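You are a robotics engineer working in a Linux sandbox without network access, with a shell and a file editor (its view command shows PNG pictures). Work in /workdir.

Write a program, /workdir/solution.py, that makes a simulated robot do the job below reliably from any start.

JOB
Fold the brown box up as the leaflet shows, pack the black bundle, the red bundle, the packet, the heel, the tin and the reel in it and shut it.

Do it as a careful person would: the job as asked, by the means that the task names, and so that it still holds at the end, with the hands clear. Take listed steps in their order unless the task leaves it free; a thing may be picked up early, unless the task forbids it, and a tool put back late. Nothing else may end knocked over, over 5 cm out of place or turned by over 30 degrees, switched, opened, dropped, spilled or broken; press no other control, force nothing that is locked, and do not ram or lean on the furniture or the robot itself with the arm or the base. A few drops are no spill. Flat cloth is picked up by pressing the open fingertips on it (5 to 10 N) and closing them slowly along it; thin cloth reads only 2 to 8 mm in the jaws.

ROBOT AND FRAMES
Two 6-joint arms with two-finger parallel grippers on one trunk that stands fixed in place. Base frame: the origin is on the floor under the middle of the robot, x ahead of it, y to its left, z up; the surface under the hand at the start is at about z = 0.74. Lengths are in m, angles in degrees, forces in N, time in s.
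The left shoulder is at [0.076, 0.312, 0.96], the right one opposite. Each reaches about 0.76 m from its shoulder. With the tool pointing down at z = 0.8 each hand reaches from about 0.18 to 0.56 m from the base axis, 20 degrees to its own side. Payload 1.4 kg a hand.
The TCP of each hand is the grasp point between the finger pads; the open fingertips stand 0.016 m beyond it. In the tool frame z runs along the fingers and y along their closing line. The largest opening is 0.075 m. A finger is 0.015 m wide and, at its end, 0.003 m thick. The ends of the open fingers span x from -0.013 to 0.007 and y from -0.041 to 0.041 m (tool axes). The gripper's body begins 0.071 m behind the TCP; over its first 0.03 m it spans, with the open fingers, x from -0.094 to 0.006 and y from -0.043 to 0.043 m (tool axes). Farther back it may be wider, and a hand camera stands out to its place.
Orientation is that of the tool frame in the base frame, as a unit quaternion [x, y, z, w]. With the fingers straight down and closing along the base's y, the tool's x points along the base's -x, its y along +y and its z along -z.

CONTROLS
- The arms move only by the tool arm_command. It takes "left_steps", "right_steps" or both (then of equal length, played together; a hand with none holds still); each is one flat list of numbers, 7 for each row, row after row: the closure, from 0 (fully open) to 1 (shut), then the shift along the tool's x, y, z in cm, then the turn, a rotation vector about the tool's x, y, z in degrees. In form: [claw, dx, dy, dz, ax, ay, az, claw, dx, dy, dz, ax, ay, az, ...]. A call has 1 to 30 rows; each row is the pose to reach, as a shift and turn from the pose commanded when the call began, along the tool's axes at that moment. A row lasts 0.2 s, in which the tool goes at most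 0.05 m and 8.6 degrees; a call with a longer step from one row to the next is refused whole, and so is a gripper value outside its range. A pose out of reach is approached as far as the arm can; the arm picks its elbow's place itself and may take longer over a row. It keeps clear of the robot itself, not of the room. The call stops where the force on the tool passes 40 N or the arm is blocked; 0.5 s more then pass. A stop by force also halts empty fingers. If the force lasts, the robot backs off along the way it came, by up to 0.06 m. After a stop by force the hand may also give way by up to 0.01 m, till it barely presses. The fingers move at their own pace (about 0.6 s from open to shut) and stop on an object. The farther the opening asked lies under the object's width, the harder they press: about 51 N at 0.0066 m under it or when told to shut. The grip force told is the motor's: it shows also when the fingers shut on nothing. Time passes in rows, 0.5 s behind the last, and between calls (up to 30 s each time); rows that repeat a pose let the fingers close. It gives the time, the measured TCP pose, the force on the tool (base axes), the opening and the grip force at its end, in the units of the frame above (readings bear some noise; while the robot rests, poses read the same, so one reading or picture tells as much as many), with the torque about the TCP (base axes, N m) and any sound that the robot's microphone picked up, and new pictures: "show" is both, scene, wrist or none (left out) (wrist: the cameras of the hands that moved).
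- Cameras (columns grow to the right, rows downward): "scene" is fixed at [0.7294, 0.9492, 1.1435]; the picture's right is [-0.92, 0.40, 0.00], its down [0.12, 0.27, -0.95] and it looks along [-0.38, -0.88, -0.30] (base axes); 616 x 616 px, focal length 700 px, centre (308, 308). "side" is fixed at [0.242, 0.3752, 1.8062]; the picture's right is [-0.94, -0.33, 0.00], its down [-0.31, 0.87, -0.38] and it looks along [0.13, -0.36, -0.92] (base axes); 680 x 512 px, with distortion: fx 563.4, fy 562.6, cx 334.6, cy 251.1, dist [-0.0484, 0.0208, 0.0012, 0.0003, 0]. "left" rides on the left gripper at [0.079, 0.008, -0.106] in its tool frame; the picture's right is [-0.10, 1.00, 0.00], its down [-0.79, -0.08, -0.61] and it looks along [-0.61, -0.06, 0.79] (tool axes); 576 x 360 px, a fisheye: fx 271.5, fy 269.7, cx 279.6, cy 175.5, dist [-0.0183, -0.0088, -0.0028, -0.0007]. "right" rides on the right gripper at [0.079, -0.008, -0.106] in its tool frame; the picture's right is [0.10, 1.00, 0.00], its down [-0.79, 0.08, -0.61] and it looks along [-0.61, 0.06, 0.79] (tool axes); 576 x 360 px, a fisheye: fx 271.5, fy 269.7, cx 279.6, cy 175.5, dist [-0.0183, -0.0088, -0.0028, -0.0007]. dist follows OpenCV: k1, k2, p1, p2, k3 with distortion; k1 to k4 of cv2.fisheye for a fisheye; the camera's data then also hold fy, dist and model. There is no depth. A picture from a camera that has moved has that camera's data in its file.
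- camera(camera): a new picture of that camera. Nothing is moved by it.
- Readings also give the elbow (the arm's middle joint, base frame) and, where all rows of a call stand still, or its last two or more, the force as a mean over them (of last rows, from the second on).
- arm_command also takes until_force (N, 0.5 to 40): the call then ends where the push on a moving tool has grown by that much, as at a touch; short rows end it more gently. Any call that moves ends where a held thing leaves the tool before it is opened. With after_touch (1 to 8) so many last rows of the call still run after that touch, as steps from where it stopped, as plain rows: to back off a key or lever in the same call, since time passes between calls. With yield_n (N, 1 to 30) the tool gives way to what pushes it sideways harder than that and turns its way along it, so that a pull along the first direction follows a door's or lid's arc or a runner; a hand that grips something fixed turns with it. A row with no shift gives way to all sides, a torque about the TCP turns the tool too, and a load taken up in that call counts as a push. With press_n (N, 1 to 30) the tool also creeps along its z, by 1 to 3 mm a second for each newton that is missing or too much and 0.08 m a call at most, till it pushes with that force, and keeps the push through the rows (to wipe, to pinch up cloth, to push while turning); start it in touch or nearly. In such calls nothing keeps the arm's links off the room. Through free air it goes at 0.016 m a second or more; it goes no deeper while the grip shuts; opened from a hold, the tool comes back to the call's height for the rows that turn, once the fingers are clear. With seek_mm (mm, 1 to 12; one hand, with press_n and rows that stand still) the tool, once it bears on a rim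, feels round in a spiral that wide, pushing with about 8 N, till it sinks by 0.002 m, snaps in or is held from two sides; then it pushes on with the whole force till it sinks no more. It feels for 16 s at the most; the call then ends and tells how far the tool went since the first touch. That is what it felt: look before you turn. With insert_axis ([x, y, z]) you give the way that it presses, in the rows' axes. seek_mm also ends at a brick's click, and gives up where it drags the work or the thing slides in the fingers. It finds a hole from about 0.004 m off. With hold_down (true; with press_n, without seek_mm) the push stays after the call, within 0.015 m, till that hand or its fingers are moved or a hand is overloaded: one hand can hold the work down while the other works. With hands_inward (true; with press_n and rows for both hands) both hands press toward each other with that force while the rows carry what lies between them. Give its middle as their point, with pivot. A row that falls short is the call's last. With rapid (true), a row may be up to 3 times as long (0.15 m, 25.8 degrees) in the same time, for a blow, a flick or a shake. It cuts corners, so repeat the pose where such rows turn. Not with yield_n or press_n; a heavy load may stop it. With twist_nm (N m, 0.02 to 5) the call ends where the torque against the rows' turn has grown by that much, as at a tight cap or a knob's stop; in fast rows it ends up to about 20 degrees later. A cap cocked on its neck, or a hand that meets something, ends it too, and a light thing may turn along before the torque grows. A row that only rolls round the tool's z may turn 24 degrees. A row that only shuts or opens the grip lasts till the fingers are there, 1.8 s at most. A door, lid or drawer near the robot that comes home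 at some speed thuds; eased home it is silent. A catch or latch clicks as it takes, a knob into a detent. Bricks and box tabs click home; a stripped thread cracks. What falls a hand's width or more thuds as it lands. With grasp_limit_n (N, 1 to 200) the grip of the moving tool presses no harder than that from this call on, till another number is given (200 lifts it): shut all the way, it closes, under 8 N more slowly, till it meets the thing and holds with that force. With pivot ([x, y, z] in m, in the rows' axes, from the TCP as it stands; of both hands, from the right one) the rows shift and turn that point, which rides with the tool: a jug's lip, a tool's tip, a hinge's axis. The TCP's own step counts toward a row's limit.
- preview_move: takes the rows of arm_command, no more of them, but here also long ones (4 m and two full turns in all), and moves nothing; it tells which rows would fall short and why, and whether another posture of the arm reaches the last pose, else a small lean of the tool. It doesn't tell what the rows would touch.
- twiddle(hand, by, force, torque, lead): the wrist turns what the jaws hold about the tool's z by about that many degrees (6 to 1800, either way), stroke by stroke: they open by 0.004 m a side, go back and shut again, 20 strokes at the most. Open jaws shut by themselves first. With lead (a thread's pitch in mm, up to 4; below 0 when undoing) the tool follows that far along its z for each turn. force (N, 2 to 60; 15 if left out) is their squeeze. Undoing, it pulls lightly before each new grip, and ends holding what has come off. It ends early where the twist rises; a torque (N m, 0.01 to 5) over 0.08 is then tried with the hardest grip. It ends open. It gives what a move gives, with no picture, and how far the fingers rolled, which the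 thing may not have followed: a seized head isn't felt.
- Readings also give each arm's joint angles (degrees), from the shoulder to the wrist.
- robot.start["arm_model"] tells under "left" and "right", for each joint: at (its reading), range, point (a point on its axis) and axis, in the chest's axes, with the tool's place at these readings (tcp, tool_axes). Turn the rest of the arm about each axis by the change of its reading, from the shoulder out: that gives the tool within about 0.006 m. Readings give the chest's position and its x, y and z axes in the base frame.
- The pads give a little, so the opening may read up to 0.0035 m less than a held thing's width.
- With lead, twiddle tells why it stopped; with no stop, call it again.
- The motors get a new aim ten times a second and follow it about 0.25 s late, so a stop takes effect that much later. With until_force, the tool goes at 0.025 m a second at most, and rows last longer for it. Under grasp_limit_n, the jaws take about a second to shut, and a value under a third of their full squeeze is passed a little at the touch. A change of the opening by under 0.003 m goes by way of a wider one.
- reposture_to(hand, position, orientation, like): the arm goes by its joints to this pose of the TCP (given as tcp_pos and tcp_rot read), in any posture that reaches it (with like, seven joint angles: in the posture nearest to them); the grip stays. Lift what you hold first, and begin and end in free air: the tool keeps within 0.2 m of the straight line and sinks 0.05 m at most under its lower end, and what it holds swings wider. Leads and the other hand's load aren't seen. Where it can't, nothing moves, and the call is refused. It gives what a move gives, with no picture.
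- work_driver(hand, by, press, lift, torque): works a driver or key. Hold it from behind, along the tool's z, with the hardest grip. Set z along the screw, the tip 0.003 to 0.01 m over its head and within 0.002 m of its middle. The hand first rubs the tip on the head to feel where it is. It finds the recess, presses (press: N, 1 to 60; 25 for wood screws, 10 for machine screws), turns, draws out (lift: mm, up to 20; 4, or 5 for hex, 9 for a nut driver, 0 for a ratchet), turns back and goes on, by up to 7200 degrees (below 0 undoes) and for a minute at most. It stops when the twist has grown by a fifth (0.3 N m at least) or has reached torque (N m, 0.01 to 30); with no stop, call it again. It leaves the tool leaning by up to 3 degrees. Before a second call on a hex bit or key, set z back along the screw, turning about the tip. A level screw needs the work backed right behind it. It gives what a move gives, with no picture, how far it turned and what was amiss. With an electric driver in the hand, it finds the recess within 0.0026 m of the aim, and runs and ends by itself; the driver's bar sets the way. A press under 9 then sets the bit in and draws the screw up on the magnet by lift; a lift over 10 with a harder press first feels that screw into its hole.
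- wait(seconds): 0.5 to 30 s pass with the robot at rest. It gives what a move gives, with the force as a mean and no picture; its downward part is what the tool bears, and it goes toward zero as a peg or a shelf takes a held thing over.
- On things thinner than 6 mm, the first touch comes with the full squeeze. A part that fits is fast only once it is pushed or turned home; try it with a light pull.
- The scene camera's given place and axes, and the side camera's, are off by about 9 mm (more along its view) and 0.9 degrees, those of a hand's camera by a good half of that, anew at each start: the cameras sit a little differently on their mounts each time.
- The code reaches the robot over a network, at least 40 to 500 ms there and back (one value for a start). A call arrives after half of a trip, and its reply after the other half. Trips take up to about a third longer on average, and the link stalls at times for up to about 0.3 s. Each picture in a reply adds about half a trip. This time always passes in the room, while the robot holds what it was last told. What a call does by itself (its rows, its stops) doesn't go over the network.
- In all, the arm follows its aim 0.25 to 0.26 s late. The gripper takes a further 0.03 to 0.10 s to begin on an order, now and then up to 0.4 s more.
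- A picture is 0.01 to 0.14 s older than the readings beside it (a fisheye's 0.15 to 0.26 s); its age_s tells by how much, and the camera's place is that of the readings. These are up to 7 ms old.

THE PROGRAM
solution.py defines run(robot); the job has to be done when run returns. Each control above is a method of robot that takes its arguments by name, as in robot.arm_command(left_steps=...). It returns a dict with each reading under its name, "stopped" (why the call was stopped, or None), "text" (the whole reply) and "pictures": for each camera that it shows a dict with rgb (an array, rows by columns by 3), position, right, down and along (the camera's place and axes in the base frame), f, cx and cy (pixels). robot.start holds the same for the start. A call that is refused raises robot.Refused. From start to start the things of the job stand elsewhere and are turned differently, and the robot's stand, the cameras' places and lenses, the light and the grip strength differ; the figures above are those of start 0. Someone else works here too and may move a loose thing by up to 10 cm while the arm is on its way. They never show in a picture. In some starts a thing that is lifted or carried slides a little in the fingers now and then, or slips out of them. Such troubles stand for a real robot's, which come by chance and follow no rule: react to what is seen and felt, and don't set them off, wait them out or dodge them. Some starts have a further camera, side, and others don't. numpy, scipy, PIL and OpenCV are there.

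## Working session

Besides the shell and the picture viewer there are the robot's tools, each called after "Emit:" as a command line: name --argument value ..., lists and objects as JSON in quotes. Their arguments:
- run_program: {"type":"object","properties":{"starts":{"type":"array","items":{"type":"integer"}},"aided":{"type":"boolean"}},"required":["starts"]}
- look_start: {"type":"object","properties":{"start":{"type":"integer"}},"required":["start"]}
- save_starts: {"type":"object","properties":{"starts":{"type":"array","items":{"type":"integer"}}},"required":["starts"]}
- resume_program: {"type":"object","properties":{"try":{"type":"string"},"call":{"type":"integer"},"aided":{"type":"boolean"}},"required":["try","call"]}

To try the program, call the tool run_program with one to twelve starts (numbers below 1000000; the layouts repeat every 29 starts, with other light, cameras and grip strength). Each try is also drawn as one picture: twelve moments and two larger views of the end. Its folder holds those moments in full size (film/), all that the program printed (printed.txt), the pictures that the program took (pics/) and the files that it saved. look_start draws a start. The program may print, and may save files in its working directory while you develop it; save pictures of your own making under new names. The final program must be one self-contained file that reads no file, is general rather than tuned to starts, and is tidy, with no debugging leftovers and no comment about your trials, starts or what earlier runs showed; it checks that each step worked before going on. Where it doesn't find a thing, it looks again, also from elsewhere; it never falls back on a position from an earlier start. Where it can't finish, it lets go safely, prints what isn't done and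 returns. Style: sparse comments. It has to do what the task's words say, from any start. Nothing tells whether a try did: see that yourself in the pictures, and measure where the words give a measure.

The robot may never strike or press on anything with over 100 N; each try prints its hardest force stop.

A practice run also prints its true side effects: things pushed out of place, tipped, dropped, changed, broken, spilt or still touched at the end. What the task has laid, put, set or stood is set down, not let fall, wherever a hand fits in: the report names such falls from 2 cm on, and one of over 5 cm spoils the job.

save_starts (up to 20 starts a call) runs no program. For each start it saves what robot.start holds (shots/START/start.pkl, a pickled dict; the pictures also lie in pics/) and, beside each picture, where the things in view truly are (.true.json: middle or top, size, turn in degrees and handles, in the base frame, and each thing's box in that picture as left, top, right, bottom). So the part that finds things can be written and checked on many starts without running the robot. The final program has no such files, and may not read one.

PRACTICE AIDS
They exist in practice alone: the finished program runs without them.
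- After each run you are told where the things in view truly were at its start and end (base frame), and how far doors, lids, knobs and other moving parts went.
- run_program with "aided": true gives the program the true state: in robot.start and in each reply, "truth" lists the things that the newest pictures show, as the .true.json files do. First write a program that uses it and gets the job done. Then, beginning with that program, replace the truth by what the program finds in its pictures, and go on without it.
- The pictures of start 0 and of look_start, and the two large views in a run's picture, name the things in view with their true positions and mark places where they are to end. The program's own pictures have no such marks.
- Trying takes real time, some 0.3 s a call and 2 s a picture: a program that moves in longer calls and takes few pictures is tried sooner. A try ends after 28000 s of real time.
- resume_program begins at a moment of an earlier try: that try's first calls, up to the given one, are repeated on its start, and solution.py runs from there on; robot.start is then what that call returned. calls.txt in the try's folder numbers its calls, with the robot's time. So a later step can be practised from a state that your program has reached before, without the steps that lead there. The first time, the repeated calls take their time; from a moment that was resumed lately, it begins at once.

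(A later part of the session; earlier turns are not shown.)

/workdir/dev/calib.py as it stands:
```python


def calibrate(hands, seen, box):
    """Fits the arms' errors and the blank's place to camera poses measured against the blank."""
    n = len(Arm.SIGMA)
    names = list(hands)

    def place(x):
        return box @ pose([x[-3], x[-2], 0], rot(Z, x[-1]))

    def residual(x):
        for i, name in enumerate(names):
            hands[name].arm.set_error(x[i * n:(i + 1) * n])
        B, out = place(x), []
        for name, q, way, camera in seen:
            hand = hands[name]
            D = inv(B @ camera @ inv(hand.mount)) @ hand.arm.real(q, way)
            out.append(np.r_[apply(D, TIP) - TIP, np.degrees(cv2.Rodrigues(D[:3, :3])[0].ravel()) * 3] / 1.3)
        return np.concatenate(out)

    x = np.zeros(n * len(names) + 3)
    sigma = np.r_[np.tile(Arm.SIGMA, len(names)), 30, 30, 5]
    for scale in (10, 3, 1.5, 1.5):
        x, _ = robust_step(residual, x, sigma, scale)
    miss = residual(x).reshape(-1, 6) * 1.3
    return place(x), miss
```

```bash
cd /workdir && wc -l dev/*.py && cat mk.sh last.sh
```

```text
   63 dev/box.py
   26 dev/calib.py
   31 dev/cam.py
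  236 dev/core.py
   65 dev/dbg.py
   39 dev/dry.py
    5 dev/e1.py
   14 dev/e2.py
   43 dev/fit0.py
   52 dev/flat.py
   18 dev/geo.py
  368 dev/job.py
   35 dev/kin.py
   55 dev/lib0.py
   16 dev/mkcal.py
   12 dev/mont.py
  156 dev/motion.py
   66 dev/off.py
 1300 total
#!/bin/bash
cd /workdir; cat dev/core.py dev/motion.py dev/flat.py dev/box.py dev/calib.py dev/job.py dev/dbg.py "$@" > solution.py; python3 -c "import ast;ast.parse(open('/workdir/solution.py').read())"
#!/bin/bash
cd /workdir; date; d=$(ls -d runs/* | tail -1); echo $d; sed 's/np.float64//g; s/\(\.[0-9]\)[0-9]\{6,\}/\1/g' $d/printed.txt | grep -v '^ *[~^]*$' | head -${1:-90} | cut -c1-220
```

```bash
cd /workdir && cat dev/core.py dev/motion.py
```

```text
import numpy as np
import cv2
from scipy.spatial.transform import Rotation as Rot
from scipy.optimize import least_squares

X, Y, Z = np.eye(3)
DOWN = np.diag([-1.0, 1.0, -1.0])
HANDS = ("left", "right")
JOINTS = [0, 1, 3, 4, 5, 6]
TIP = np.array([3.0, 0.0, 14.5])                        # shut fingertips in the tool frame


# ---- geometry (lengths in mm, angles in degrees)

def unit(v):
    v = np.asarray(v, float)
    return v / np.linalg.norm(v, axis=-1, keepdims=True)


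def rot(axis, deg):
    return cv2.Rodrigues(unit(axis) * np.radians(deg))[0]


def rotvec(R):
    return np.degrees(Rot.from_matrix(R).as_rotvec())


def pose(p=(0, 0, 0), R=np.eye(3)):
    T = np.eye(4)
    T[:3, :3], T[:3, 3] = R, p
    return T


def nudge(x):
    return pose(x[:3], cv2.Rodrigues(np.radians(x[3:6]))[0])


def inv(T):
    return pose(-T[:3, :3].T @ T[:3, 3], T[:3, :3].T)


def apply(T, P):
    return np.asarray(P, float) @ T[:3, :3].T + T[:3, 3]


def blend(A, B, t):
    turn = rotvec(A[:3, :3].T @ B[:3, :3])
    return pose(A[:3, 3] * (1 - t) + B[:3, 3] * t, A[:3, :3] @ cv2.Rodrigues(np.radians(turn * t))[0])


def apart(A, B):
    return np.linalg.norm(A[:3, 3] - B[:3, 3]), np.linalg.norm(rotvec(A[:3, :3].T @ B[:3, :3]))


def wrap(a):
    return (a + 180) % 360 - 180


# ---- cameras

class Picture:
    def __init__(self, data):
        self.rgb = data["rgb"]
        self.f = np.array([data["f"], data.get("fy", data["f"])])
        self.c = np.array([data["cx"], data["cy"]])
        self.k = np.zeros(5) if data.get("dist") is None else np.asarray(data["dist"], float)
        self.fisheye = data.get("model") == "fisheye"
        axes = np.array([data["right"], data["down"], data["along"]]).T
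        self.T = pose(np.asarray(data["position"]) * 1000, Rot.from_matrix(axes).as_matrix())

    def project(self, P, T=None):
        v = apply(inv(self.T if T is None else T), P)
        xy, z, k = v[..., :2], v[..., 2:], self.k
        if self.fisheye:
            r = np.linalg.norm(xy, axis=-1, keepdims=True) + 1e-9
            t = np.minimum(np.arctan2(r, z), 1.45)
            s = t * t
            return xy / r * t * (1 + s * (k[0] + s * (k[1] + s * (k[2] + s * k[3])))) * self.f + self.c
        return self.distort(np.clip(xy / np.maximum(z, 1.0), -1.5, 1.5)) * self.f + self.c

    def distort(self, xy):
        k, x, y = self.k, xy[..., 0], xy[..., 1]
        s = x * x + y * y
        g = 1 + s * (k[0] + s * (k[1] + s * k[4]))
        return np.stack([x * g + 2 * k[2] * x * y + k[3] * (s + 2 * x * x),
                         y * g + 2 * k[3] * x * y + k[2] * (s + 2 * y * y)], -1)

    def rays(self, px, T=None):
        seen, k = (np.asarray(px, float) - self.c) / self.f, self.k
        if self.fisheye:
            d = np.linalg.norm(seen, axis=-1, keepdims=True) + 1e-9
            t = d
            for _ in range(8):
                s = np.minimum(t, 1.45) ** 2
                t = d / (1 + s * (k[0] + s * (k[1] + s * (k[2] + s * k[3]))))
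            v = np.concatenate([seen / d * np.sin(t), np.cos(t)], -1)
        else:
            xy = seen
            for _ in range(8):
                xy = xy + seen - self.distort(xy)
            v = unit(np.concatenate([xy, np.ones_like(xy[..., :1])], -1))
        return v @ (self.T if T is None else T)[:3, :3].T

    def inside(self, px, rim=4):
        h, w = self.rgb.shape[:2]
        ok = (px[..., 0] > rim) & (px[..., 0] < w - 1 - rim) & (px[..., 1] > rim) & (px[..., 1] < h - 1 - rim)
        if self.fisheye:
            ok &= np.linalg.norm((px - self.c) / self.f, axis=-1) < 1.0
        return ok


def sample(image, px):
    px = px.astype(np.float32)
    return cv2.remap(image, px[..., 0], px[..., 1], cv2.INTER_LINEAR, borderMode=cv2.BORDER_REPLICATE)


def peak(score):
    """Sub-sample place and height of the maximum of each row."""
    rows = np.arange(len(score))
    k = np.clip(score.argmax(1), 1, score.shape[1] - 2)
    a, b, c = score[rows, k - 1], score[rows, k], score[rows, k + 1]
    return k + np.clip(0.5 * (a - c) / np.minimum(a - 2 * b + c, -1e-6), -1, 1), b


def robust_step(residual, x, sigma, scale):
    """One Gauss-Newton step on Cauchy-weighted residuals with a zero-mean prior on x."""
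    r = residual(x)
    J = np.array([(residual(x + e * 1e-3) - r) / 1e-3 for e in np.eye(len(x))]).T
    w = 1 / (scale ** 2 + r ** 2)
    H = J.T @ (J * w[:, None]) + np.diag(1 / sigma ** 2)
    return x - np.linalg.solve(H, J.T @ (w * r) + x / sigma ** 2), H


FINGER_OUTER = [(7, 40.6, 12), (7, 42.8, 0), (7, 44.9, -12), (7, 48.0, -20), (7, 60.6, -50)]
FINGER_INNER = [(5.5, 37.5, 14), (-3.1, 37.5, 14.1), (-8, 37.5, 9.5), (-17.4, 37.5, -1.6), (-30.5, 37.5, -22.5)]


def fit_mount(pictures, mount):
    """Where the hand camera sits on the tool, from the outline of the open fingers."""
    P, D, side = [], [], []
    for line, out in ((FINGER_OUTER, 1), (FINGER_INNER, -1)):
        for a, b in zip(np.array(line[:-1], float), np.array(line[1:], float)):
            for t in np.arange(0, 1, 1.5 / np.linalg.norm(b - a)):
                for s in (1, -1):
                    P.append((a + t * (b - a)) * [1, s, 1]), D.append(unit(b - a) * [1, s, 1]), side.append(s * out)
    P, D, side = np.array(P), np.array(D), np.array(side)
    pic = pictures[0]
    grey = np.mean([p.rgb.max(-1) for p in pictures], 0).astype(np.float32)
    tips = np.log(cv2.GaussianBlur(grey, (0, 0), 0.6) + 20)
    x, sigma = np.zeros(6), np.array([5, 5, 5, 0.4, 0.4, 0.4])
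    for reach in (30, 16, 8, 4, 3):
        px = pic.project(P, mount @ nudge(x))
        along = unit(pic.project(P + 0.1 * D, mount @ nudge(x)) - px)
        normal = np.c_[along[:, 1], -along[:, 0]] * side[:, None]
        steps = np.arange(-reach - 1, reach + 1.1, 0.5)
        line = sample(tips if reach > 4 else grey, px[:, None] + normal[:, None] * steps[:, None])
        k, _ = peak(line[:, 4:] - line[:, :-4])
        found = px + normal * (k / 2 - reach)[:, None]
        for _ in range(5):
            x, _ = robust_step(lambda v: ((pic.project(P, mount @ nudge(v)) - found) * normal).sum(1), x, sigma,
                               max(0.7, reach / 5))
    miss = ((pic.project(P, mount @ nudge(x)) - found) * normal).sum(1)
    return mount @ nudge(x), np.median(np.abs(miss))


# ---- arms

class Arm:
    """Kinematics of one arm, and a fitted model of how the real tool differs from its readings."""
    SIGMA = np.r_[[2.5] * 6, [3.0] * 3, [0.7] * 3, [2.0] * 3, [0.6] * 6, [0.25] * 6]
    PLAY = np.array([-0.15, 0.0, 0.1, -0.4, -0.55, -0.85])

    def __init__(self, model, chest):
        self.at = np.array(model["at"])[JOINTS]
        self.low, self.high = np.array(model["range"])[JOINTS].T
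        self.low[2] = 18
        self.points = (np.array(model["point"])[JOINTS] + chest) * 1000
        self.axes = unit(np.array(model["axis"])[JOINTS])
        self.home = pose((np.array(model["tcp"]) + chest) * 1000,
                         Rot.from_matrix(np.array(model["tool_axes"]).T).as_matrix())
        self.K = np.array([np.cross(np.eye(3), a) for a in self.axes])
        self.set_error(np.zeros(len(self.SIGMA)))

    def set_error(self, e):
        self.error = e
        foot = pose(self.points[0])
        self.foot = foot @ nudge(e[6:12]) @ inv(foot)
        self.end = pose(e[12:15])

    def chain(self, q):
        a = np.radians(q - self.at)[:, None, None]
        turns = np.eye(3) + np.sin(a) * self.K + (1 - np.cos(a)) * (self.K @ self.K)
        R, p, points, axes = np.eye(3), np.zeros(3), np.empty((6, 3)), np.empty((6, 3))
        for i in range(6):
            points[i], axes[i] = R @ self.points[i] + p, R @ self.axes[i]
            R = R @ turns[i]
            p = points[i] - R @ self.points[i]
        return pose(p, R) @ self.home, points, axes

    def fk(self, q):
        return self.chain(q)[0]

    def jacobian(self, q):
        T, points, axes = self.chain(q)
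        return T, np.vstack([np.cross(axes, T[:3, 3] - points).T, axes.T])

    def ik(self, T, q=None):
        """Joint angles for a pose, and how many degrees they keep from the joints' ends."""
        if q is None:
            d = T[:3, 3] - self.points[0]
            q = np.array([np.degrees(np.arctan2(d[1], d[0])) * self.axes[0][2], 40, 80, 40, 90, 0])
        for _ in range(25):
            M, J = self.jacobian(q)
            miss = np.r_[T[:3, 3] - M[:3, 3], cv2.Rodrigues(T[:3, :3] @ M[:3, :3].T)[0].ravel() * 200]
            if np.abs(miss).max() < 0.02:
                q = np.r_[q[:5], wrap(q[5])]
                return q, min((q - self.low).min(), (self.high - q).min())
            J[3:] *= 200
            step = np.degrees(np.linalg.solve(J.T @ J + 10 * np.eye(6), J.T @ miss))
            q = q + step * min(1, 25 / np.abs(step).max())
            q[2] = max(q[2], 2)
        return q, -99.0

    def slip(self, q, way):
        e = self.error
        return e[:6] + e[15:21] * (q - [40, 40, 80, 50, 90, 0]) / 50 + (self.PLAY + e[21:27]) * way

    def real(self, q, way):
        return self.foot @ self.fk(q + self.slip(q, way)) @ self.end

    def solve(self, T, q=None, way=0.0):
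        """Motor angles that bring the real tool to T."""
        joints, room = self.ik(inv(self.foot) @ T @ inv(self.end), q)
        q = joints - self.slip(joints, way)
        q = joints - self.slip(q, way)
        return q, room if room == -99 else min((q - self.low).min(), (self.high - q).min())


STICK = np.array([0.15, 1.2, 0.8, 0.82, 0.85, 0.9])       # joint friction as an angle, degrees
SAG = np.array([0.0, 0.3, 0.2, 0.0, 0.0, 0.0])
GAIN = np.array([80, 80, 80, 10, 10, 10]) * np.pi / 180   # joint stiffness, N m per degree


class Failed(Exception):
    pass


class Stopped(Failed):
    pass


def tool(tip, z, x, at=TIP):
    """The tool pose that has its point `at` on `tip`, its fingers along z and its flat side toward x."""
    z = unit(z)
    y = unit(np.cross(z, x))
    R = np.array([np.cross(y, z), y, z]).T
    return pose(np.asarray(tip, float) - R @ at, R)


class Step:
    """A waypoint: real tool pose, closure, force to lean with, and the most mm per row on the way there."""

    def __init__(self, T=None, gap=None, push=(0, 0, 0), pace=30.0, rows=1, swing=False):
        self.T, self.gap, self.push = T, gap, np.asarray(push, float)
        self.pace, self.rows, self.swing = pace, rows, swing


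class Hand:
    def __init__(self, name, start):
        self.name = name
        self.arm = Arm(start["arm_model"][name], np.array(start["chest position"]))
        self.read(start)
        self.settle()
        self.way = np.zeros(6)
        self.claw = float(np.clip(1 - self.gap / 75, 0, 1))
        self.mount = inv(self.told) @ Picture(start["pictures"][name]).T

    def read(self, reply):
        n = self.name
        self.told = pose(np.array(reply[n + "_tcp_pos"]) * 1000, Rot.from_quat(reply[n + "_tcp_rot"]).as_matrix())
        self.q = np.array(reply[n + "_joint angles"])[JOINTS]
        self.force = np.array(reply[n + "_force"])
        self.gap = reply[n + "_finger_gap"] * 1000

    def settle(self):
        """Takes the measured pose as the commanded one, as the robot does after a stop."""
        self.sent, self.aim, self.at = self.told, self.q, self.q
        self.lead, self.push = np.zeros(6), np.zeros(3)

    @property
    def T(self):
        return self.arm.real(self.q, self.way)

    @property
    def goal(self):
        return self.arm.real(self.aim, self.way)

    @property
    def tip(self):
        return apply(self.T, TIP)

    def give(self, direction):
        """How many mm the tip yields for each newton along this direction."""
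        lever = self.arm.jacobian(self.q)[1][:3].T @ direction
        return lever @ (np.radians(lever / 1000 / GAIN))

    def rows(self, step):
        """Commands for one waypoint, led by the joints' friction and by the force asked."""
        A, push = self.goal, self.push
        B = A if step.T is None else step.T
        claw = self.claw if step.gap is None else 1 - step.gap / 75
        far, turn = apart(A, B)
        count = max(step.rows, int(np.ceil(max(far / step.pace, turn / min(7.0, step.pace)))))
        out, first = [], self.aim
        if step.swing:
            last, room = self.arm.solve(B, None, self.way)
            count = max(count, int(np.abs(last - first).max() / 8) + 1)
        for t in np.arange(1, count + 1) / count:
            if step.swing:
                q = first + t * (last - first)
            else:
                q, room = self.arm.solve(blend(A, B, t), self.aim, self.way)
            if room < 0:
                raise Failed(f"the {self.name} arm cannot reach {B[:3, 3].round()} {q.round()} {room}")
            way = np.clip(self.way + (q - self.aim) / 0.7, -1, 1)
            q = q - (self.arm.slip(q, way) - self.arm.slip(q, self.way))
            self.aim, self.way = q, way
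            self.push = push + t * (step.push - push)
            flex = self.arm.jacobian(q)[1][:3].T @ self.push / 1000 / GAIN
            moving = np.abs(q - self.at) > 0.15
            self.lead = np.where(moving, np.sign(q - self.at), self.lead)
            self.at = np.where(moving, q, self.at)
            command = q + STICK * self.lead + flex - SAG
            out.append((self.arm.fk(np.clip(command, self.arm.low - [0, 0, 4, 0, 0, 0] + 0.5, self.arm.high - 0.5)), claw))
        self.claw = claw
        return out


class Rig:
    def __init__(self, robot):
        self.robot = robot
        self.hands = {n: Hand(n, robot.start) for n in HANDS}
        self.reply = robot.start
        self.calls = 0

    def call(self, control, **args):
        reply = getattr(self.robot, control)(**args)
        self.calls += 1
        if "left_tcp_pos" in reply:
            self.reply = reply
            for hand in self.hands.values():
                hand.read(reply)
        return reply

    def picture(self, camera):
        return Picture(self.call("camera", camera=camera)["pictures"][camera])

    def move(self, **plans):
        """Plays lists of Steps, one list for each hand named, in step with each other."""
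        tracks = {n: [] for n in plans}
        for n in plans:
            self.hands[n].at = self.hands[n].q
        for i in range(max(len(p) for p in plans.values())):
            for n, plan in plans.items():
                if i < len(plan):
                    tracks[n] += self.hands[n].rows(plan[i])
            longest = max(len(t) for t in tracks.values())
            for t in tracks.values():
                t += t[-1:] * (longest - len(t))
        last, rows = {n: self.hands[n].sent for n in plans}, []
        for i in range(longest):
            gaps = [apart(last[n], tracks[n][i][0]) for n in plans]
            parts = max(1, int(np.ceil(max(max(far / 48, turn / 8.3) for far, turn in gaps))))
            rows += [{n: (blend(last[n], tracks[n][i][0], (k + 1) / parts), tracks[n][i][1]) for n in plans}
                     for k in range(parts)]
            last = {n: tracks[n][i][0] for n in plans}
        for i in range(0, len(rows), 30):
            self.send(rows[i:i + 30])

    def send(self, rows):
        args = {}
        for n in rows[0]:
            back = inv(self.hands[n].sent)
            args[n + "_steps"] = [float(v) for row in rows for D in [back @ row[n][0]]
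                                  for v in (row[n][1], *D[:3, 3] / 10, *rotvec(D[:3, :3]))]
            self.hands[n].sent = rows[-1][n][0]
        reply = self.call("arm_command", **args)
        if reply["stopped"] or "out of reach" in reply["text"]:
            for n in rows[0]:
                self.hands[n].settle()
            raise Stopped(str(reply["stopped"] or [l for l in reply["text"].split("\n") if "out of reach" in l]))
```

```bash
cd /workdir && cat dev/box.py dev/job.py
```

```text
# ---- the box as hinged panels: parent, a point of the crease, its axis, outline on the blank

def mirrored(half):
    return half + [(x, -y) for x, y in half[::-1]]


PANELS = {
    "bottom": (None, None, None, mirrored([(-79, 106.5), (79, 106.5)])),
    "front": ("bottom", (-79, 0), Y, mirrored([(-128.2, 107), (-79, 107)])),
    "top": ("front", (-128.2, 0), Y, mirrored([(-134.8, 103), (-128.2, 103)])),
    "inner": ("top", (-134.8, 0), Y, mirrored([(-181.4, 100.4), (-134.8, 103)])),
    "back": ("bottom", (79, 0), -Y, mirrored([(79, 106.5), (128.3, 106.5)])),
    "lid": ("back", (128.3, 0), -Y, mirrored([(128.3, 102.1), (277, 102.1)])),
    "flap": ("lid", (277, 0), -Y, mirrored([(277, 97.8), (318.7, 85.3)])),
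}
for _name, _s in (("left", 1), ("right", -1)):
    for _part, _parent, _at, _axis, _outline in (
            ("side", "bottom", (0, 106.5), _s * X, [(-76, 106.5), (-76, 155.7), (76, 155.7), (76, 106.5)]),
            ("front ear", _name + " side", (-75.7, 0), Y,
             [(-134.7, 109.3), (-134.7, 144), (-114, 153.7), (-76, 153.7), (-76, 109.3)]),
            ("back ear", _name + " side", (75.7, 0), -Y,
             [(76, 109.7), (76, 153.8), (112, 153.8), (131.9, 144), (131.9, 109.7)]),
            ("wing", "lid", (0, 102.1), _s * X,
             [(134, 102.1), (142, 117), (158, 131.4), (181, 143.5), (255.5, 143.5), (270, 102.1)])):
        PANELS[f"{_name} {_part}"] = (_parent, (_at[0], _s * _at[1]), _axis, [(x, _s * y) for x, y in _outline][::_s])
MID = 1.5                                               # half the card's thickness


def about(point, axis, deg):
    R = rot(axis, deg)
    return pose(point - R @ point, R)


def frames(angles):
    """For each panel, the motion from its place on the flat blank to its place at these fold angles."""
    out = {"bottom": np.eye(4)}
    for name, (parent, at, axis, _) in PANELS.items():
        if parent:
            out[name] = out[parent] @ about(np.array([*at, MID]), axis, angles.get(name, 0.0))
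    return out


def within(outline, P):
    """Which points lie over a convex outline."""
    O = np.array(outline, float)
    E = np.roll(O, -1, 0) - O
    turn = E[:, 0] * (P[:, None, 1] - O[:, 1]) - E[:, 1] * (P[:, None, 0] - O[:, 0])
    return (turn >= 0).all(1) | (turn <= 0).all(1)


def finger_points():
    """The skin of the shut fingers in the tool frame."""
    out = []
    for z in np.arange(15.0, -60, -1.5):
        flare = np.interp(-z, [-15, -9.5, 2, 22, 43, 55, 60], [-3, -8, -17, -30, -50, -75, -94])
        half = np.interp(-z, [-15, -12, 0, 12, 20, 50, 70], [2.7, 3.1, 5.3, 7.4, 10.5, 23, 25])
        out += [(x, s * half * np.interp(x, [-94, 7], [0.5, 1]), z) for x in np.linspace(7, flare, 8) for s in (1, -1)]
    return np.array(out)


FINGERS = finger_points()


# ---- the job

SIDE = {"left": 1, "right": -1}
OTHER = {"left": "right", "right": "left"}
TABLE = 740.0


def lean(forward=0.0, inward=0.0):
    """Finger direction for the left hand: down, tipped away from the robot and toward the middle."""
    return rot(X, -inward) @ rot(Y, -forward) @ -Z


def postures(*keys):
    """Finger and flat-side directions by fold angle, from rows of: angle, forward lean, inward lean, heading."""
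    K = np.array(keys, float)

    def grip(a):
        forward, inward, heading = (np.interp(a, K[:, 0], K[:, i]) for i in (1, 2, 3))
        return lean(forward, inward), rot(Z, heading) @ X
    return grip


class Job:
    def __init__(self, robot):
        self.rig = Rig(robot)
        self.hands = self.rig.hands
        self.box = None
        self.angles = {name: 0.0 for name in PANELS if name != "bottom"}
        self.seen = {}

    def frame(self, hand):
        return self.seen.get(hand, self.box)

    def at(self, hand, tip, z=-Z, x=-X, point=TIP):
        """A tool pose from the box frame, written for the left hand and mirrored for the right one."""
        m = np.array([1, SIDE[hand], 1])
        return self.frame(hand) @ tool(m * tip, m * z, m * x, m * point)

    def way(self, hand, v):
        return self.frame(hand)[:3, :3] @ (np.array([1, SIDE[hand], 1]) * v)

    def where(self, hand, point=TIP):
        m = np.array([1, SIDE[hand], 1])
        return m * apply(inv(self.frame(hand)) @ self.hands[hand].T, m * point)

    def go(self, hand, *steps):
        self.rig.move(**{hand: list(steps)})

    def attempt(self, hand, *steps):
        try:
            self.go(hand, *steps)
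        except Stopped:
            return False
        return True

    def eased(self, hand, T):
        """T with the fingers tipped away from the arm's foot as far as its reach demands."""
        arm, tip = self.hands[hand].arm, apply(T, TIP)
        for deg in range(0, 61, 4):
            M = about(tip, np.cross(tip - arm.points[0], Z), deg) @ T
            q, room = arm.solve(M)
            if room > -99 and q[2] > 32 and q[3] < arm.high[3] - 4:
                return M
        return T

    def travel(self, hand, T, gap=None, height=110.0, pace=15.0):
        """Up, across and down to T."""
        A = self.hands[hand].goal
        top = max(TABLE + height, min(A[2, 3], T[2, 3]))
        up, over = (self.eased(hand, pose(Z * max(0, top - M[2, 3])) @ M) for M in (A, T))
        self.go(hand, Step(up, pace=20), Step(over, gap, pace=40, swing=True), Step(T, pace=pace))

    def park(self, hand):
        s = SIDE[hand]
        self.travel(hand, tool([300, s * 290, TABLE + 170], -Z, -X), height=150, pace=40)

    def press_to(self, hand, T, direction, force, most, near=1.5):
        """Moves to T against a resistance, leaning along the direction as hard as it takes."""
        H = self.hands[hand]
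        for _ in range(6):
            self.go(hand, Step(T, push=direction * force, pace=5, rows=2))
            short = (apply(T, TIP) - H.tip) @ direction
            if short < near or force >= most:
                break
            force = min(most, force + short / H.give(direction) * 0.8)
        return short, force

    def hold(self, hand, x, y, force=18.0, z=lean(15, 25), turn=-X):
        """Pins the bottom to the table."""
        H = self.hands[hand]
        self.travel(hand, self.at(hand, [x, y, 25], z, turn), 0)
        self.go(hand, Step(self.at(hand, [x, y, -3], z, turn), pace=6))
        self.go(hand, Step(pose(-2 * Z) @ H.T, push=-force * Z, rows=3))

    def let_up(self, hand, by=25):
        H = self.hands[hand]
        self.go(hand, Step(rows=2), Step(self.eased(hand, pose(by * Z) @ H.goal), pace=10))

    def look_flat(self, hand):
        H = self.hands[hand]
        camera, count, miss = fit_flat(self.rig.picture(hand), inv(self.frame(hand)) @ H.T @ H.mount, (14, 8, 5, 4, 4))
        self.seen[hand] = H.T @ H.mount @ inv(camera)
        return count, miss

    def pinch_ear(self, hand, pitch=22):
        """Grips the back ear across its width, one finger in the slit beside it."""
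        H, gap = self.hands[hand], 58
        inner = TIP - Y * gap / 2

        def spot(z):
            return self.at(hand, [96, 103, z], lean(pitch, 0.5), -X, inner)

        self.travel(hand, spot(16), gap)
        for attempt in range(5):
            self.look_flat(hand)
            self.go(hand, Step(spot(8), gap, pace=4))
            self.look_flat(hand)
            self.attempt(hand, Step(spot(0), pace=3), Step(spot(0), push=-8 * Z, rows=2))
            for g, rows in ((53, 1), (49, 1), (45.7, 1), (42.5, 3), (39, 1)):
                self.attempt(hand, Step(None, g, push=-8 * Z, rows=rows))
            print(' pinch', H.gap, self.where(hand), H.force)
            if H.gap > 41.3:
                self.go(hand, Step(None, 30, push=-6 * Z, rows=2), Step(pose(Z) @ H.T, rows=2))
                return
            self.go(hand, Step(pose(14 * Z) @ H.goal, pace=4), Step(spot(16), gap, rows=3))
        raise Failed("the ear could not be gripped")

    def slide(self, hand, target):
        H = self.hands[hand]
        self.look_flat(hand)
        self.go(hand, Step(target @ inv(self.box) @ H.goal, pace=8))

    def against(self, hand, panel, angles, spot, z, x, away=0.0):
        """The pose in which the shut fingers touch a panel's outer face, their tip over this spot of the blank."""
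        F = frames({**self.angles, **angles})[panel]
        m = np.array([1, SIDE[hand], 1])
        T = tool(apply(F, m * [*spot, 0]), m * z, m * x)
        P = apply(inv(F) @ T, FINGERS)
        depth = P[within(PANELS[panel][3], P), 2].max()
        return self.frame(hand) @ pose(-(depth + away) * F[:3, 2]) @ T, self.frame(hand)[:3, :3] @ F[:3, 2]

    def push_over(self, hand, panel, spot, grip, end, force, start=None, back=30, also=lambda a: {}):
        """Pushes a panel round its crease; grip gives the finger's directions at each angle."""
        first = self.angles[panel] if start is None else start

        def at(a, away=0.0):
            return self.against(hand, panel, {panel: a, **also(a)}, spot, *grip(a), away)

        steps = []
        for a in np.linspace(first, end, int((end - first) / 8) + 2):
            T, normal = at(a)
            steps.append(Step(T, push=normal * force * min(1, (a - first) / 20), pace=6))
        self.go(hand, *steps)
        print(' press', self.press_to(hand, T, normal, force, 2.5 * force), self.where(hand), self.hands[hand].force)
        self.note('pressed')
        self.go(hand, *[Step(at(a, 3)[0], pace=6) for a in np.linspace(end, end - back, 7)[1:]])

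    def side_up(self, hand):
        H, name = self.hands[hand], hand + " side"
        hinge = np.array([0, 106.5, MID])
        self.hold(OTHER[hand], 0, 25)
        grip, B = H.T, self.frame(hand)
        turn = lambda a: B @ about(hinge * [1, SIDE[hand], 1], X, SIDE[hand] * a) @ inv(B) @ grip
        self.go(hand, *[Step(turn(a), pace=4) for a in range(8, 49, 8)])
        self.note('turned')
        self.go(hand, Step(turn(30), pace=4), Step(None, 52, rows=3))
        self.go(hand, Step(H.goal @ pose([0, 0, -30]), pace=6))
        self.sense('released')
        a = self.angles[name]
        grip = postures((90, 10, 45, 180), (135, 10, 25, 180))
        T = self.against(hand, name, {}, (10, 147), *grip(a), 4)[0]
        self.travel(hand, pose(self.way(hand, 22 * Y + 3 * Z)) @ T, 0, height=70)
        self.go(hand, Step(T, pace=6))
        return grip

    def ear_in(self, hand, which):
        name, s = f"{hand} {which} ear", 1 if which == "back" else -1
        if s > 0:
            grip = postures((0, 0, 28, 180), (90, -6, 5, 180), (150, -3, -10, 160))
        else:
            grip = postures((0, 0, 44, 95), (45, 6, 34, 90), (90, 12, 10, 80), (150, 8, -12, 80))
        spot, side = (s * 122, 128), self.angles[hand + ' side']
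        also = lambda a: {hand + ' side': side + np.interp(a, [0, 10, 40, 90, 150], [0, 18, 18, 4, -3])}
        T = self.against(hand, name, {}, spot, *grip(0), 16)[0]
        self.travel(hand, pose(self.way(hand, rot(X, side) @ Y * 40)) @ T, 0, height=80)
        self.go(hand, Step(T, pace=10))
        self.push_over(hand, name, spot, grip, 144, 1.3, back=45, also=also)
        self.sense(name)
        self.let_up(hand, 45)

    def grip_on(self, hand, panel, spot, into, flat, **angles):
        """The pose for gripping a panel at a spot of the blank, the fingers pointing along `into` on it."""
        m = np.array([1, SIDE[hand], 1])
        F = frames({**self.angles, **angles})[panel]
        return self.frame(hand) @ F @ tool(m * [*spot, MID], m * [*into, 0], m * [*flat, 0])

    def wall_pose(self, hand, x, tilt, angle):
        name = hand + " side"
        return self.grip_on(hand, name, (x, 121), (np.tan(np.radians(tilt)), -1), (-1, 0), **{name: angle})

    def take_wall(self, hand, x, tilt):
        H, angle = self.hands[hand], self.angles[hand + " side"]
        T = self.wall_pose(hand, x, tilt, angle)
        self.travel(hand, pose(self.wall_pose(hand, x, 0, angle)[:3, 2] * -50) @ T, 30, height=90)
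        self.go(hand, Step(T, pace=8), Step(T, 0, rows=4))
        print(' wall grip', H.gap, self.where(hand), apply(inv(self.box) @ T, TIP))
        self.go(hand, Step(self.wall_pose(hand, x, tilt, 86), pace=6))
        self.note('gripped')
        return inv(self.box) @ H.goal

    def tipped(self, flat, deg):
        """The box tipped up about its back crease, or for angles below zero about its front crease."""
        return flat @ about(np.array([79.0 * np.sign(deg), 0, 0]), Y, deg)

    def start_front(self, hand, grip, home, most=85):
        """Starts the front crease: tips the box up by a side wall while the front wall stays on the table."""
        out = pose([495, home[1, 3], TABLE])

        def at(a, flat):
            return pose(4 * Z * min(1, a / 10)) @ self.tipped(blend(flat, out, np.clip((a - 10) / 22, 0, 1)), -a) @ grip

        turns = np.linspace(0, most, 12)
        self.go(hand, *[Step(at(a, self.box), pace=12) for a in turns[1:]])
        self.note('tipped')
        self.go(hand, *[Step(at(a, home), pace=14) for a in turns[-2:0:-1]], Step(pose(5 * Z) @ home @ grip, pace=6),
                Step(home @ grip, pace=6))
        self.sense('down')

    def raise_front(self, hand, grip, y=15):
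        """Tips the box back for a finger to get behind the front wall, then lowers it past that finger."""
        other, flat, first = OTHER[hand], self.box, self.angles["front"]

        def at(back, front, away=0.0, force=0.0):
            self.box = self.tipped(flat, back)
            T, normal = self.against(hand, "inner", {"front": front}, (-166, y), lean(back + 5, 25), Y, away)
            return Step(T, push=normal * force, pace=8), Step(self.box @ grip, pace=8)

        finger, wall = at(17, first, 14)
        self.go(other, wall)
        self.note('back')
        self.travel(hand, finger.T, 0, height=170, pace=10)
        self.rig.call('camera', camera='scene');self.rig.call('camera', camera=hand)
        path = [at(17 * (1 - t), first + (72 - first) * t, 0, 2.5 * min(1, 3 * t)) for t in np.linspace(0, 1, 7)]
        self.rig.move(**{hand: [p[0] for p in path], other: [p[1] for p in path]})
        self.sense('front raised', ('scene',))

    def pin_wall(self, hand, force=22):
        """Stands the gripped wall upright and presses it on the table."""
        H = self.hands[hand]
        hinge = np.array([0, SIDE[hand] * 106.5, MID])
        turn = self.box @ about(hinge, X, SIDE[hand] * 4) @ inv(self.box)
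        self.go(hand, Step(turn @ H.goal, pace=5), Step(None, push=-force * Z, rows=3))

    def roll_front(self, hand, y=15):
        """Rolls the inner wall over the ears with the far finger; the near one backs the front wall at the end."""
        H, first, z = self.hands[hand], self.angles["front"], lean(0, 25)

        def bent(total):
            return frames({"front": 90, "top": min(90, total * 0.55), "inner": total - min(90, total * 0.55)})["inner"]

        def spot(total):
            F = bent(total)
            P = apply(F, [-134.8 - np.interp(total, [0, 40, 90, 130, 180], [39, 40, 41, 38, 34]), y, 0])
            return P - X * np.interp(total, [0, 15, 90, 130, 180], [5, 3, 1.5, 0, 0]), F[:3, 2]

        def step(total, force, slack=10, rows=2):
            P, normal = spot(total)
            gap = max(0, (45 if total < 90 else P[0] + 80.5) + slack)
            T = self.at(hand, P, z, Y, TIP + Y * gap / 2)
            return Step(T, gap, push=self.way(hand, normal * force * [1 if total < 90 else 0.3, 1, 1]), pace=6, rows=rows)

        def reached():
            tip = self.where(hand, TIP + Y * H.gap / 2)
            totals = np.arange(0, 181.0)
            return totals[np.argmin([np.linalg.norm((spot(t)[0] - tip)[::2]) for t in totals])], tip

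        for a in np.linspace(first, 90, 3)[1:]:
            T, normal = self.against(hand, "inner", {"front": a}, (-166, y), z, Y)
            self.go(hand, Step(T, push=normal * 3, pace=6))
        self.go(hand, step(0, 3, rows=6))
        self.note('front up')
        total, force = 0, 5.0
        for _ in range(20):
            aim = min(total + 20, 140)
            self.go(hand, step(aim, force, np.interp(aim, [110, 140], [10, 3])))
            total, tip = reached()
            self.note(f'aim {aim} at {total} f {force:.1f} gap {H.gap:.0f} {tip} {H.force}')
            force = np.clip(force + (aim - total - 4) * 0.15, 3, 16)
            if total > 130:
                break
        self.sense('hooked', ('side', 'scene'))
        for total in (150, 165, 180):
            self.attempt(hand, step(total, force, -1, 3))
            self.note(f'{total} gap {H.gap:.1f} {reached()} {H.force}')
        self.attempt(hand, Step(None, 3, rows=2))
        x = self.where(hand)[0] + 2.5
        self.attempt(hand, Step(None, 24, rows=2))
        self.go(hand, Step(self.at(hand, [x, y, 66], z, Y), pace=12), Step(None, 0, rows=2))
        for f in (4, 14):
            self.attempt(hand, Step(self.at(hand, [x, y, 50], z, Y), push=-f * Z, pace=5, rows=2))
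            self.note(f'top {f} {self.where(hand)} {H.force}')
        self.let_up(hand, 60)
        self.sense('rolled')

    def let_go(self, hand, gap=30, by=55):
        H = self.hands[hand]
        self.attempt(hand, Step(None, gap, rows=3))
        self.go(hand, Step(H.goal @ pose(-by * Z), pace=14))

    def take_front(self, hand):
        """Grips the front wall, leaning out of the other hand's way, and presses the box on the table."""
        T = self.at(hand, [-75.7, 50, 28], lean(0, 40), Y)
        self.travel(hand, pose(45 * Z) @ T, 40, height=90)
        self.go(hand, Step(T, pace=10), Step(T, 2, rows=3), Step(None, push=-10 * Z, rows=2))
        self.note(f'front grip {self.hands[hand].gap}')

    def wing_pose(self, hand, back, lid, wing):
        name = hand + " wing"
        return self.grip_on(hand, name, (228, 124), (-0.4, -1), (-1, 0), back=back, lid=lid, **{name: wing})

    def take_wing(self, hand):
        T = self.wing_pose(hand, self.angles["back"], self.angles["lid"], 28)
        self.travel(hand, T @ pose(-55 * Z), 50, height=150)
        self.rig.call('camera', camera=hand)
        self.go(hand, Step(T, pace=10), Step(T, 0, rows=5))
        self.note(f'wing grip {self.hands[hand].gap}')

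    def shape(self, hand, at, *keys):
        """Carries a gripped panel through these sets of fold angles."""
        steps = []
        for a, b in zip(np.array(keys[:-1], float), np.array(keys[1:], float)):
            count = int(np.abs(b - a).max() / 8) + 1
            steps += [Step(at(hand, *(a + (b - a) * (k + 1) / count)), pace=16) for k in range(count)]
        self.go(hand, *steps)
        self.note(str(keys[-1]))

    def start_back(self, hand, grip):
        """Tips the box forward for the hand to take its wing, and lowers it while that hand keeps the lid up."""
        other, flat = OTHER[hand], self.box
        grip = inv(flat) @ self.hands[other].goal
        self.go(other, Step(rows=2), *[Step(pose(2 * Z) @ self.tipped(flat, -a) @ grip, pace=14) for a in (15, 30, 45)])
        self.box = pose(2 * Z) @ self.tipped(flat, -45)
        self.note('forward')
        self.take_wing(hand)
        wing, wall = [], []
        for a in np.linspace(45, 0, 7)[1:]:
            self.box = self.tipped(flat, -a)
            wing.append(Step(self.wing_pose(hand, (45 - a) * 1.2, 0, 28 + (45 - a) * 0.6), pace=16))
            wall.append(Step(self.box @ grip, pace=16))
        self.rig.move(**{hand: wing, other: wall})
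        self.sense('lowered', ('scene',))

    def flap_pose(self, hand, back, lid, flap):
        return self.grip_on(hand, "flap", (297, 45), (-1, -0.45), (0, 1), back=back, lid=lid, flap=flap)

    def fold_flap(self, hand):
        back, lid = self.angles["back"], self.angles["lid"]
        T = self.flap_pose(hand, back, lid, 30)
        self.travel(hand, T @ pose(-45 * Z), 50, height=200)
        self.rig.call('camera', camera=hand)
        self.go(hand, Step(T, pace=10), Step(T, 0, rows=5))
        self.note(f'flap grip {self.hands[hand].gap}')
        self.shape(hand, self.flap_pose, (back, lid, 30), (35, 12, 138))
        self.shape(hand, self.flap_pose, (35, 12, 138), (42, 20, 78))
        self.let_go(hand, 40)
        self.sense('flap', ('scene', 'side'))
```

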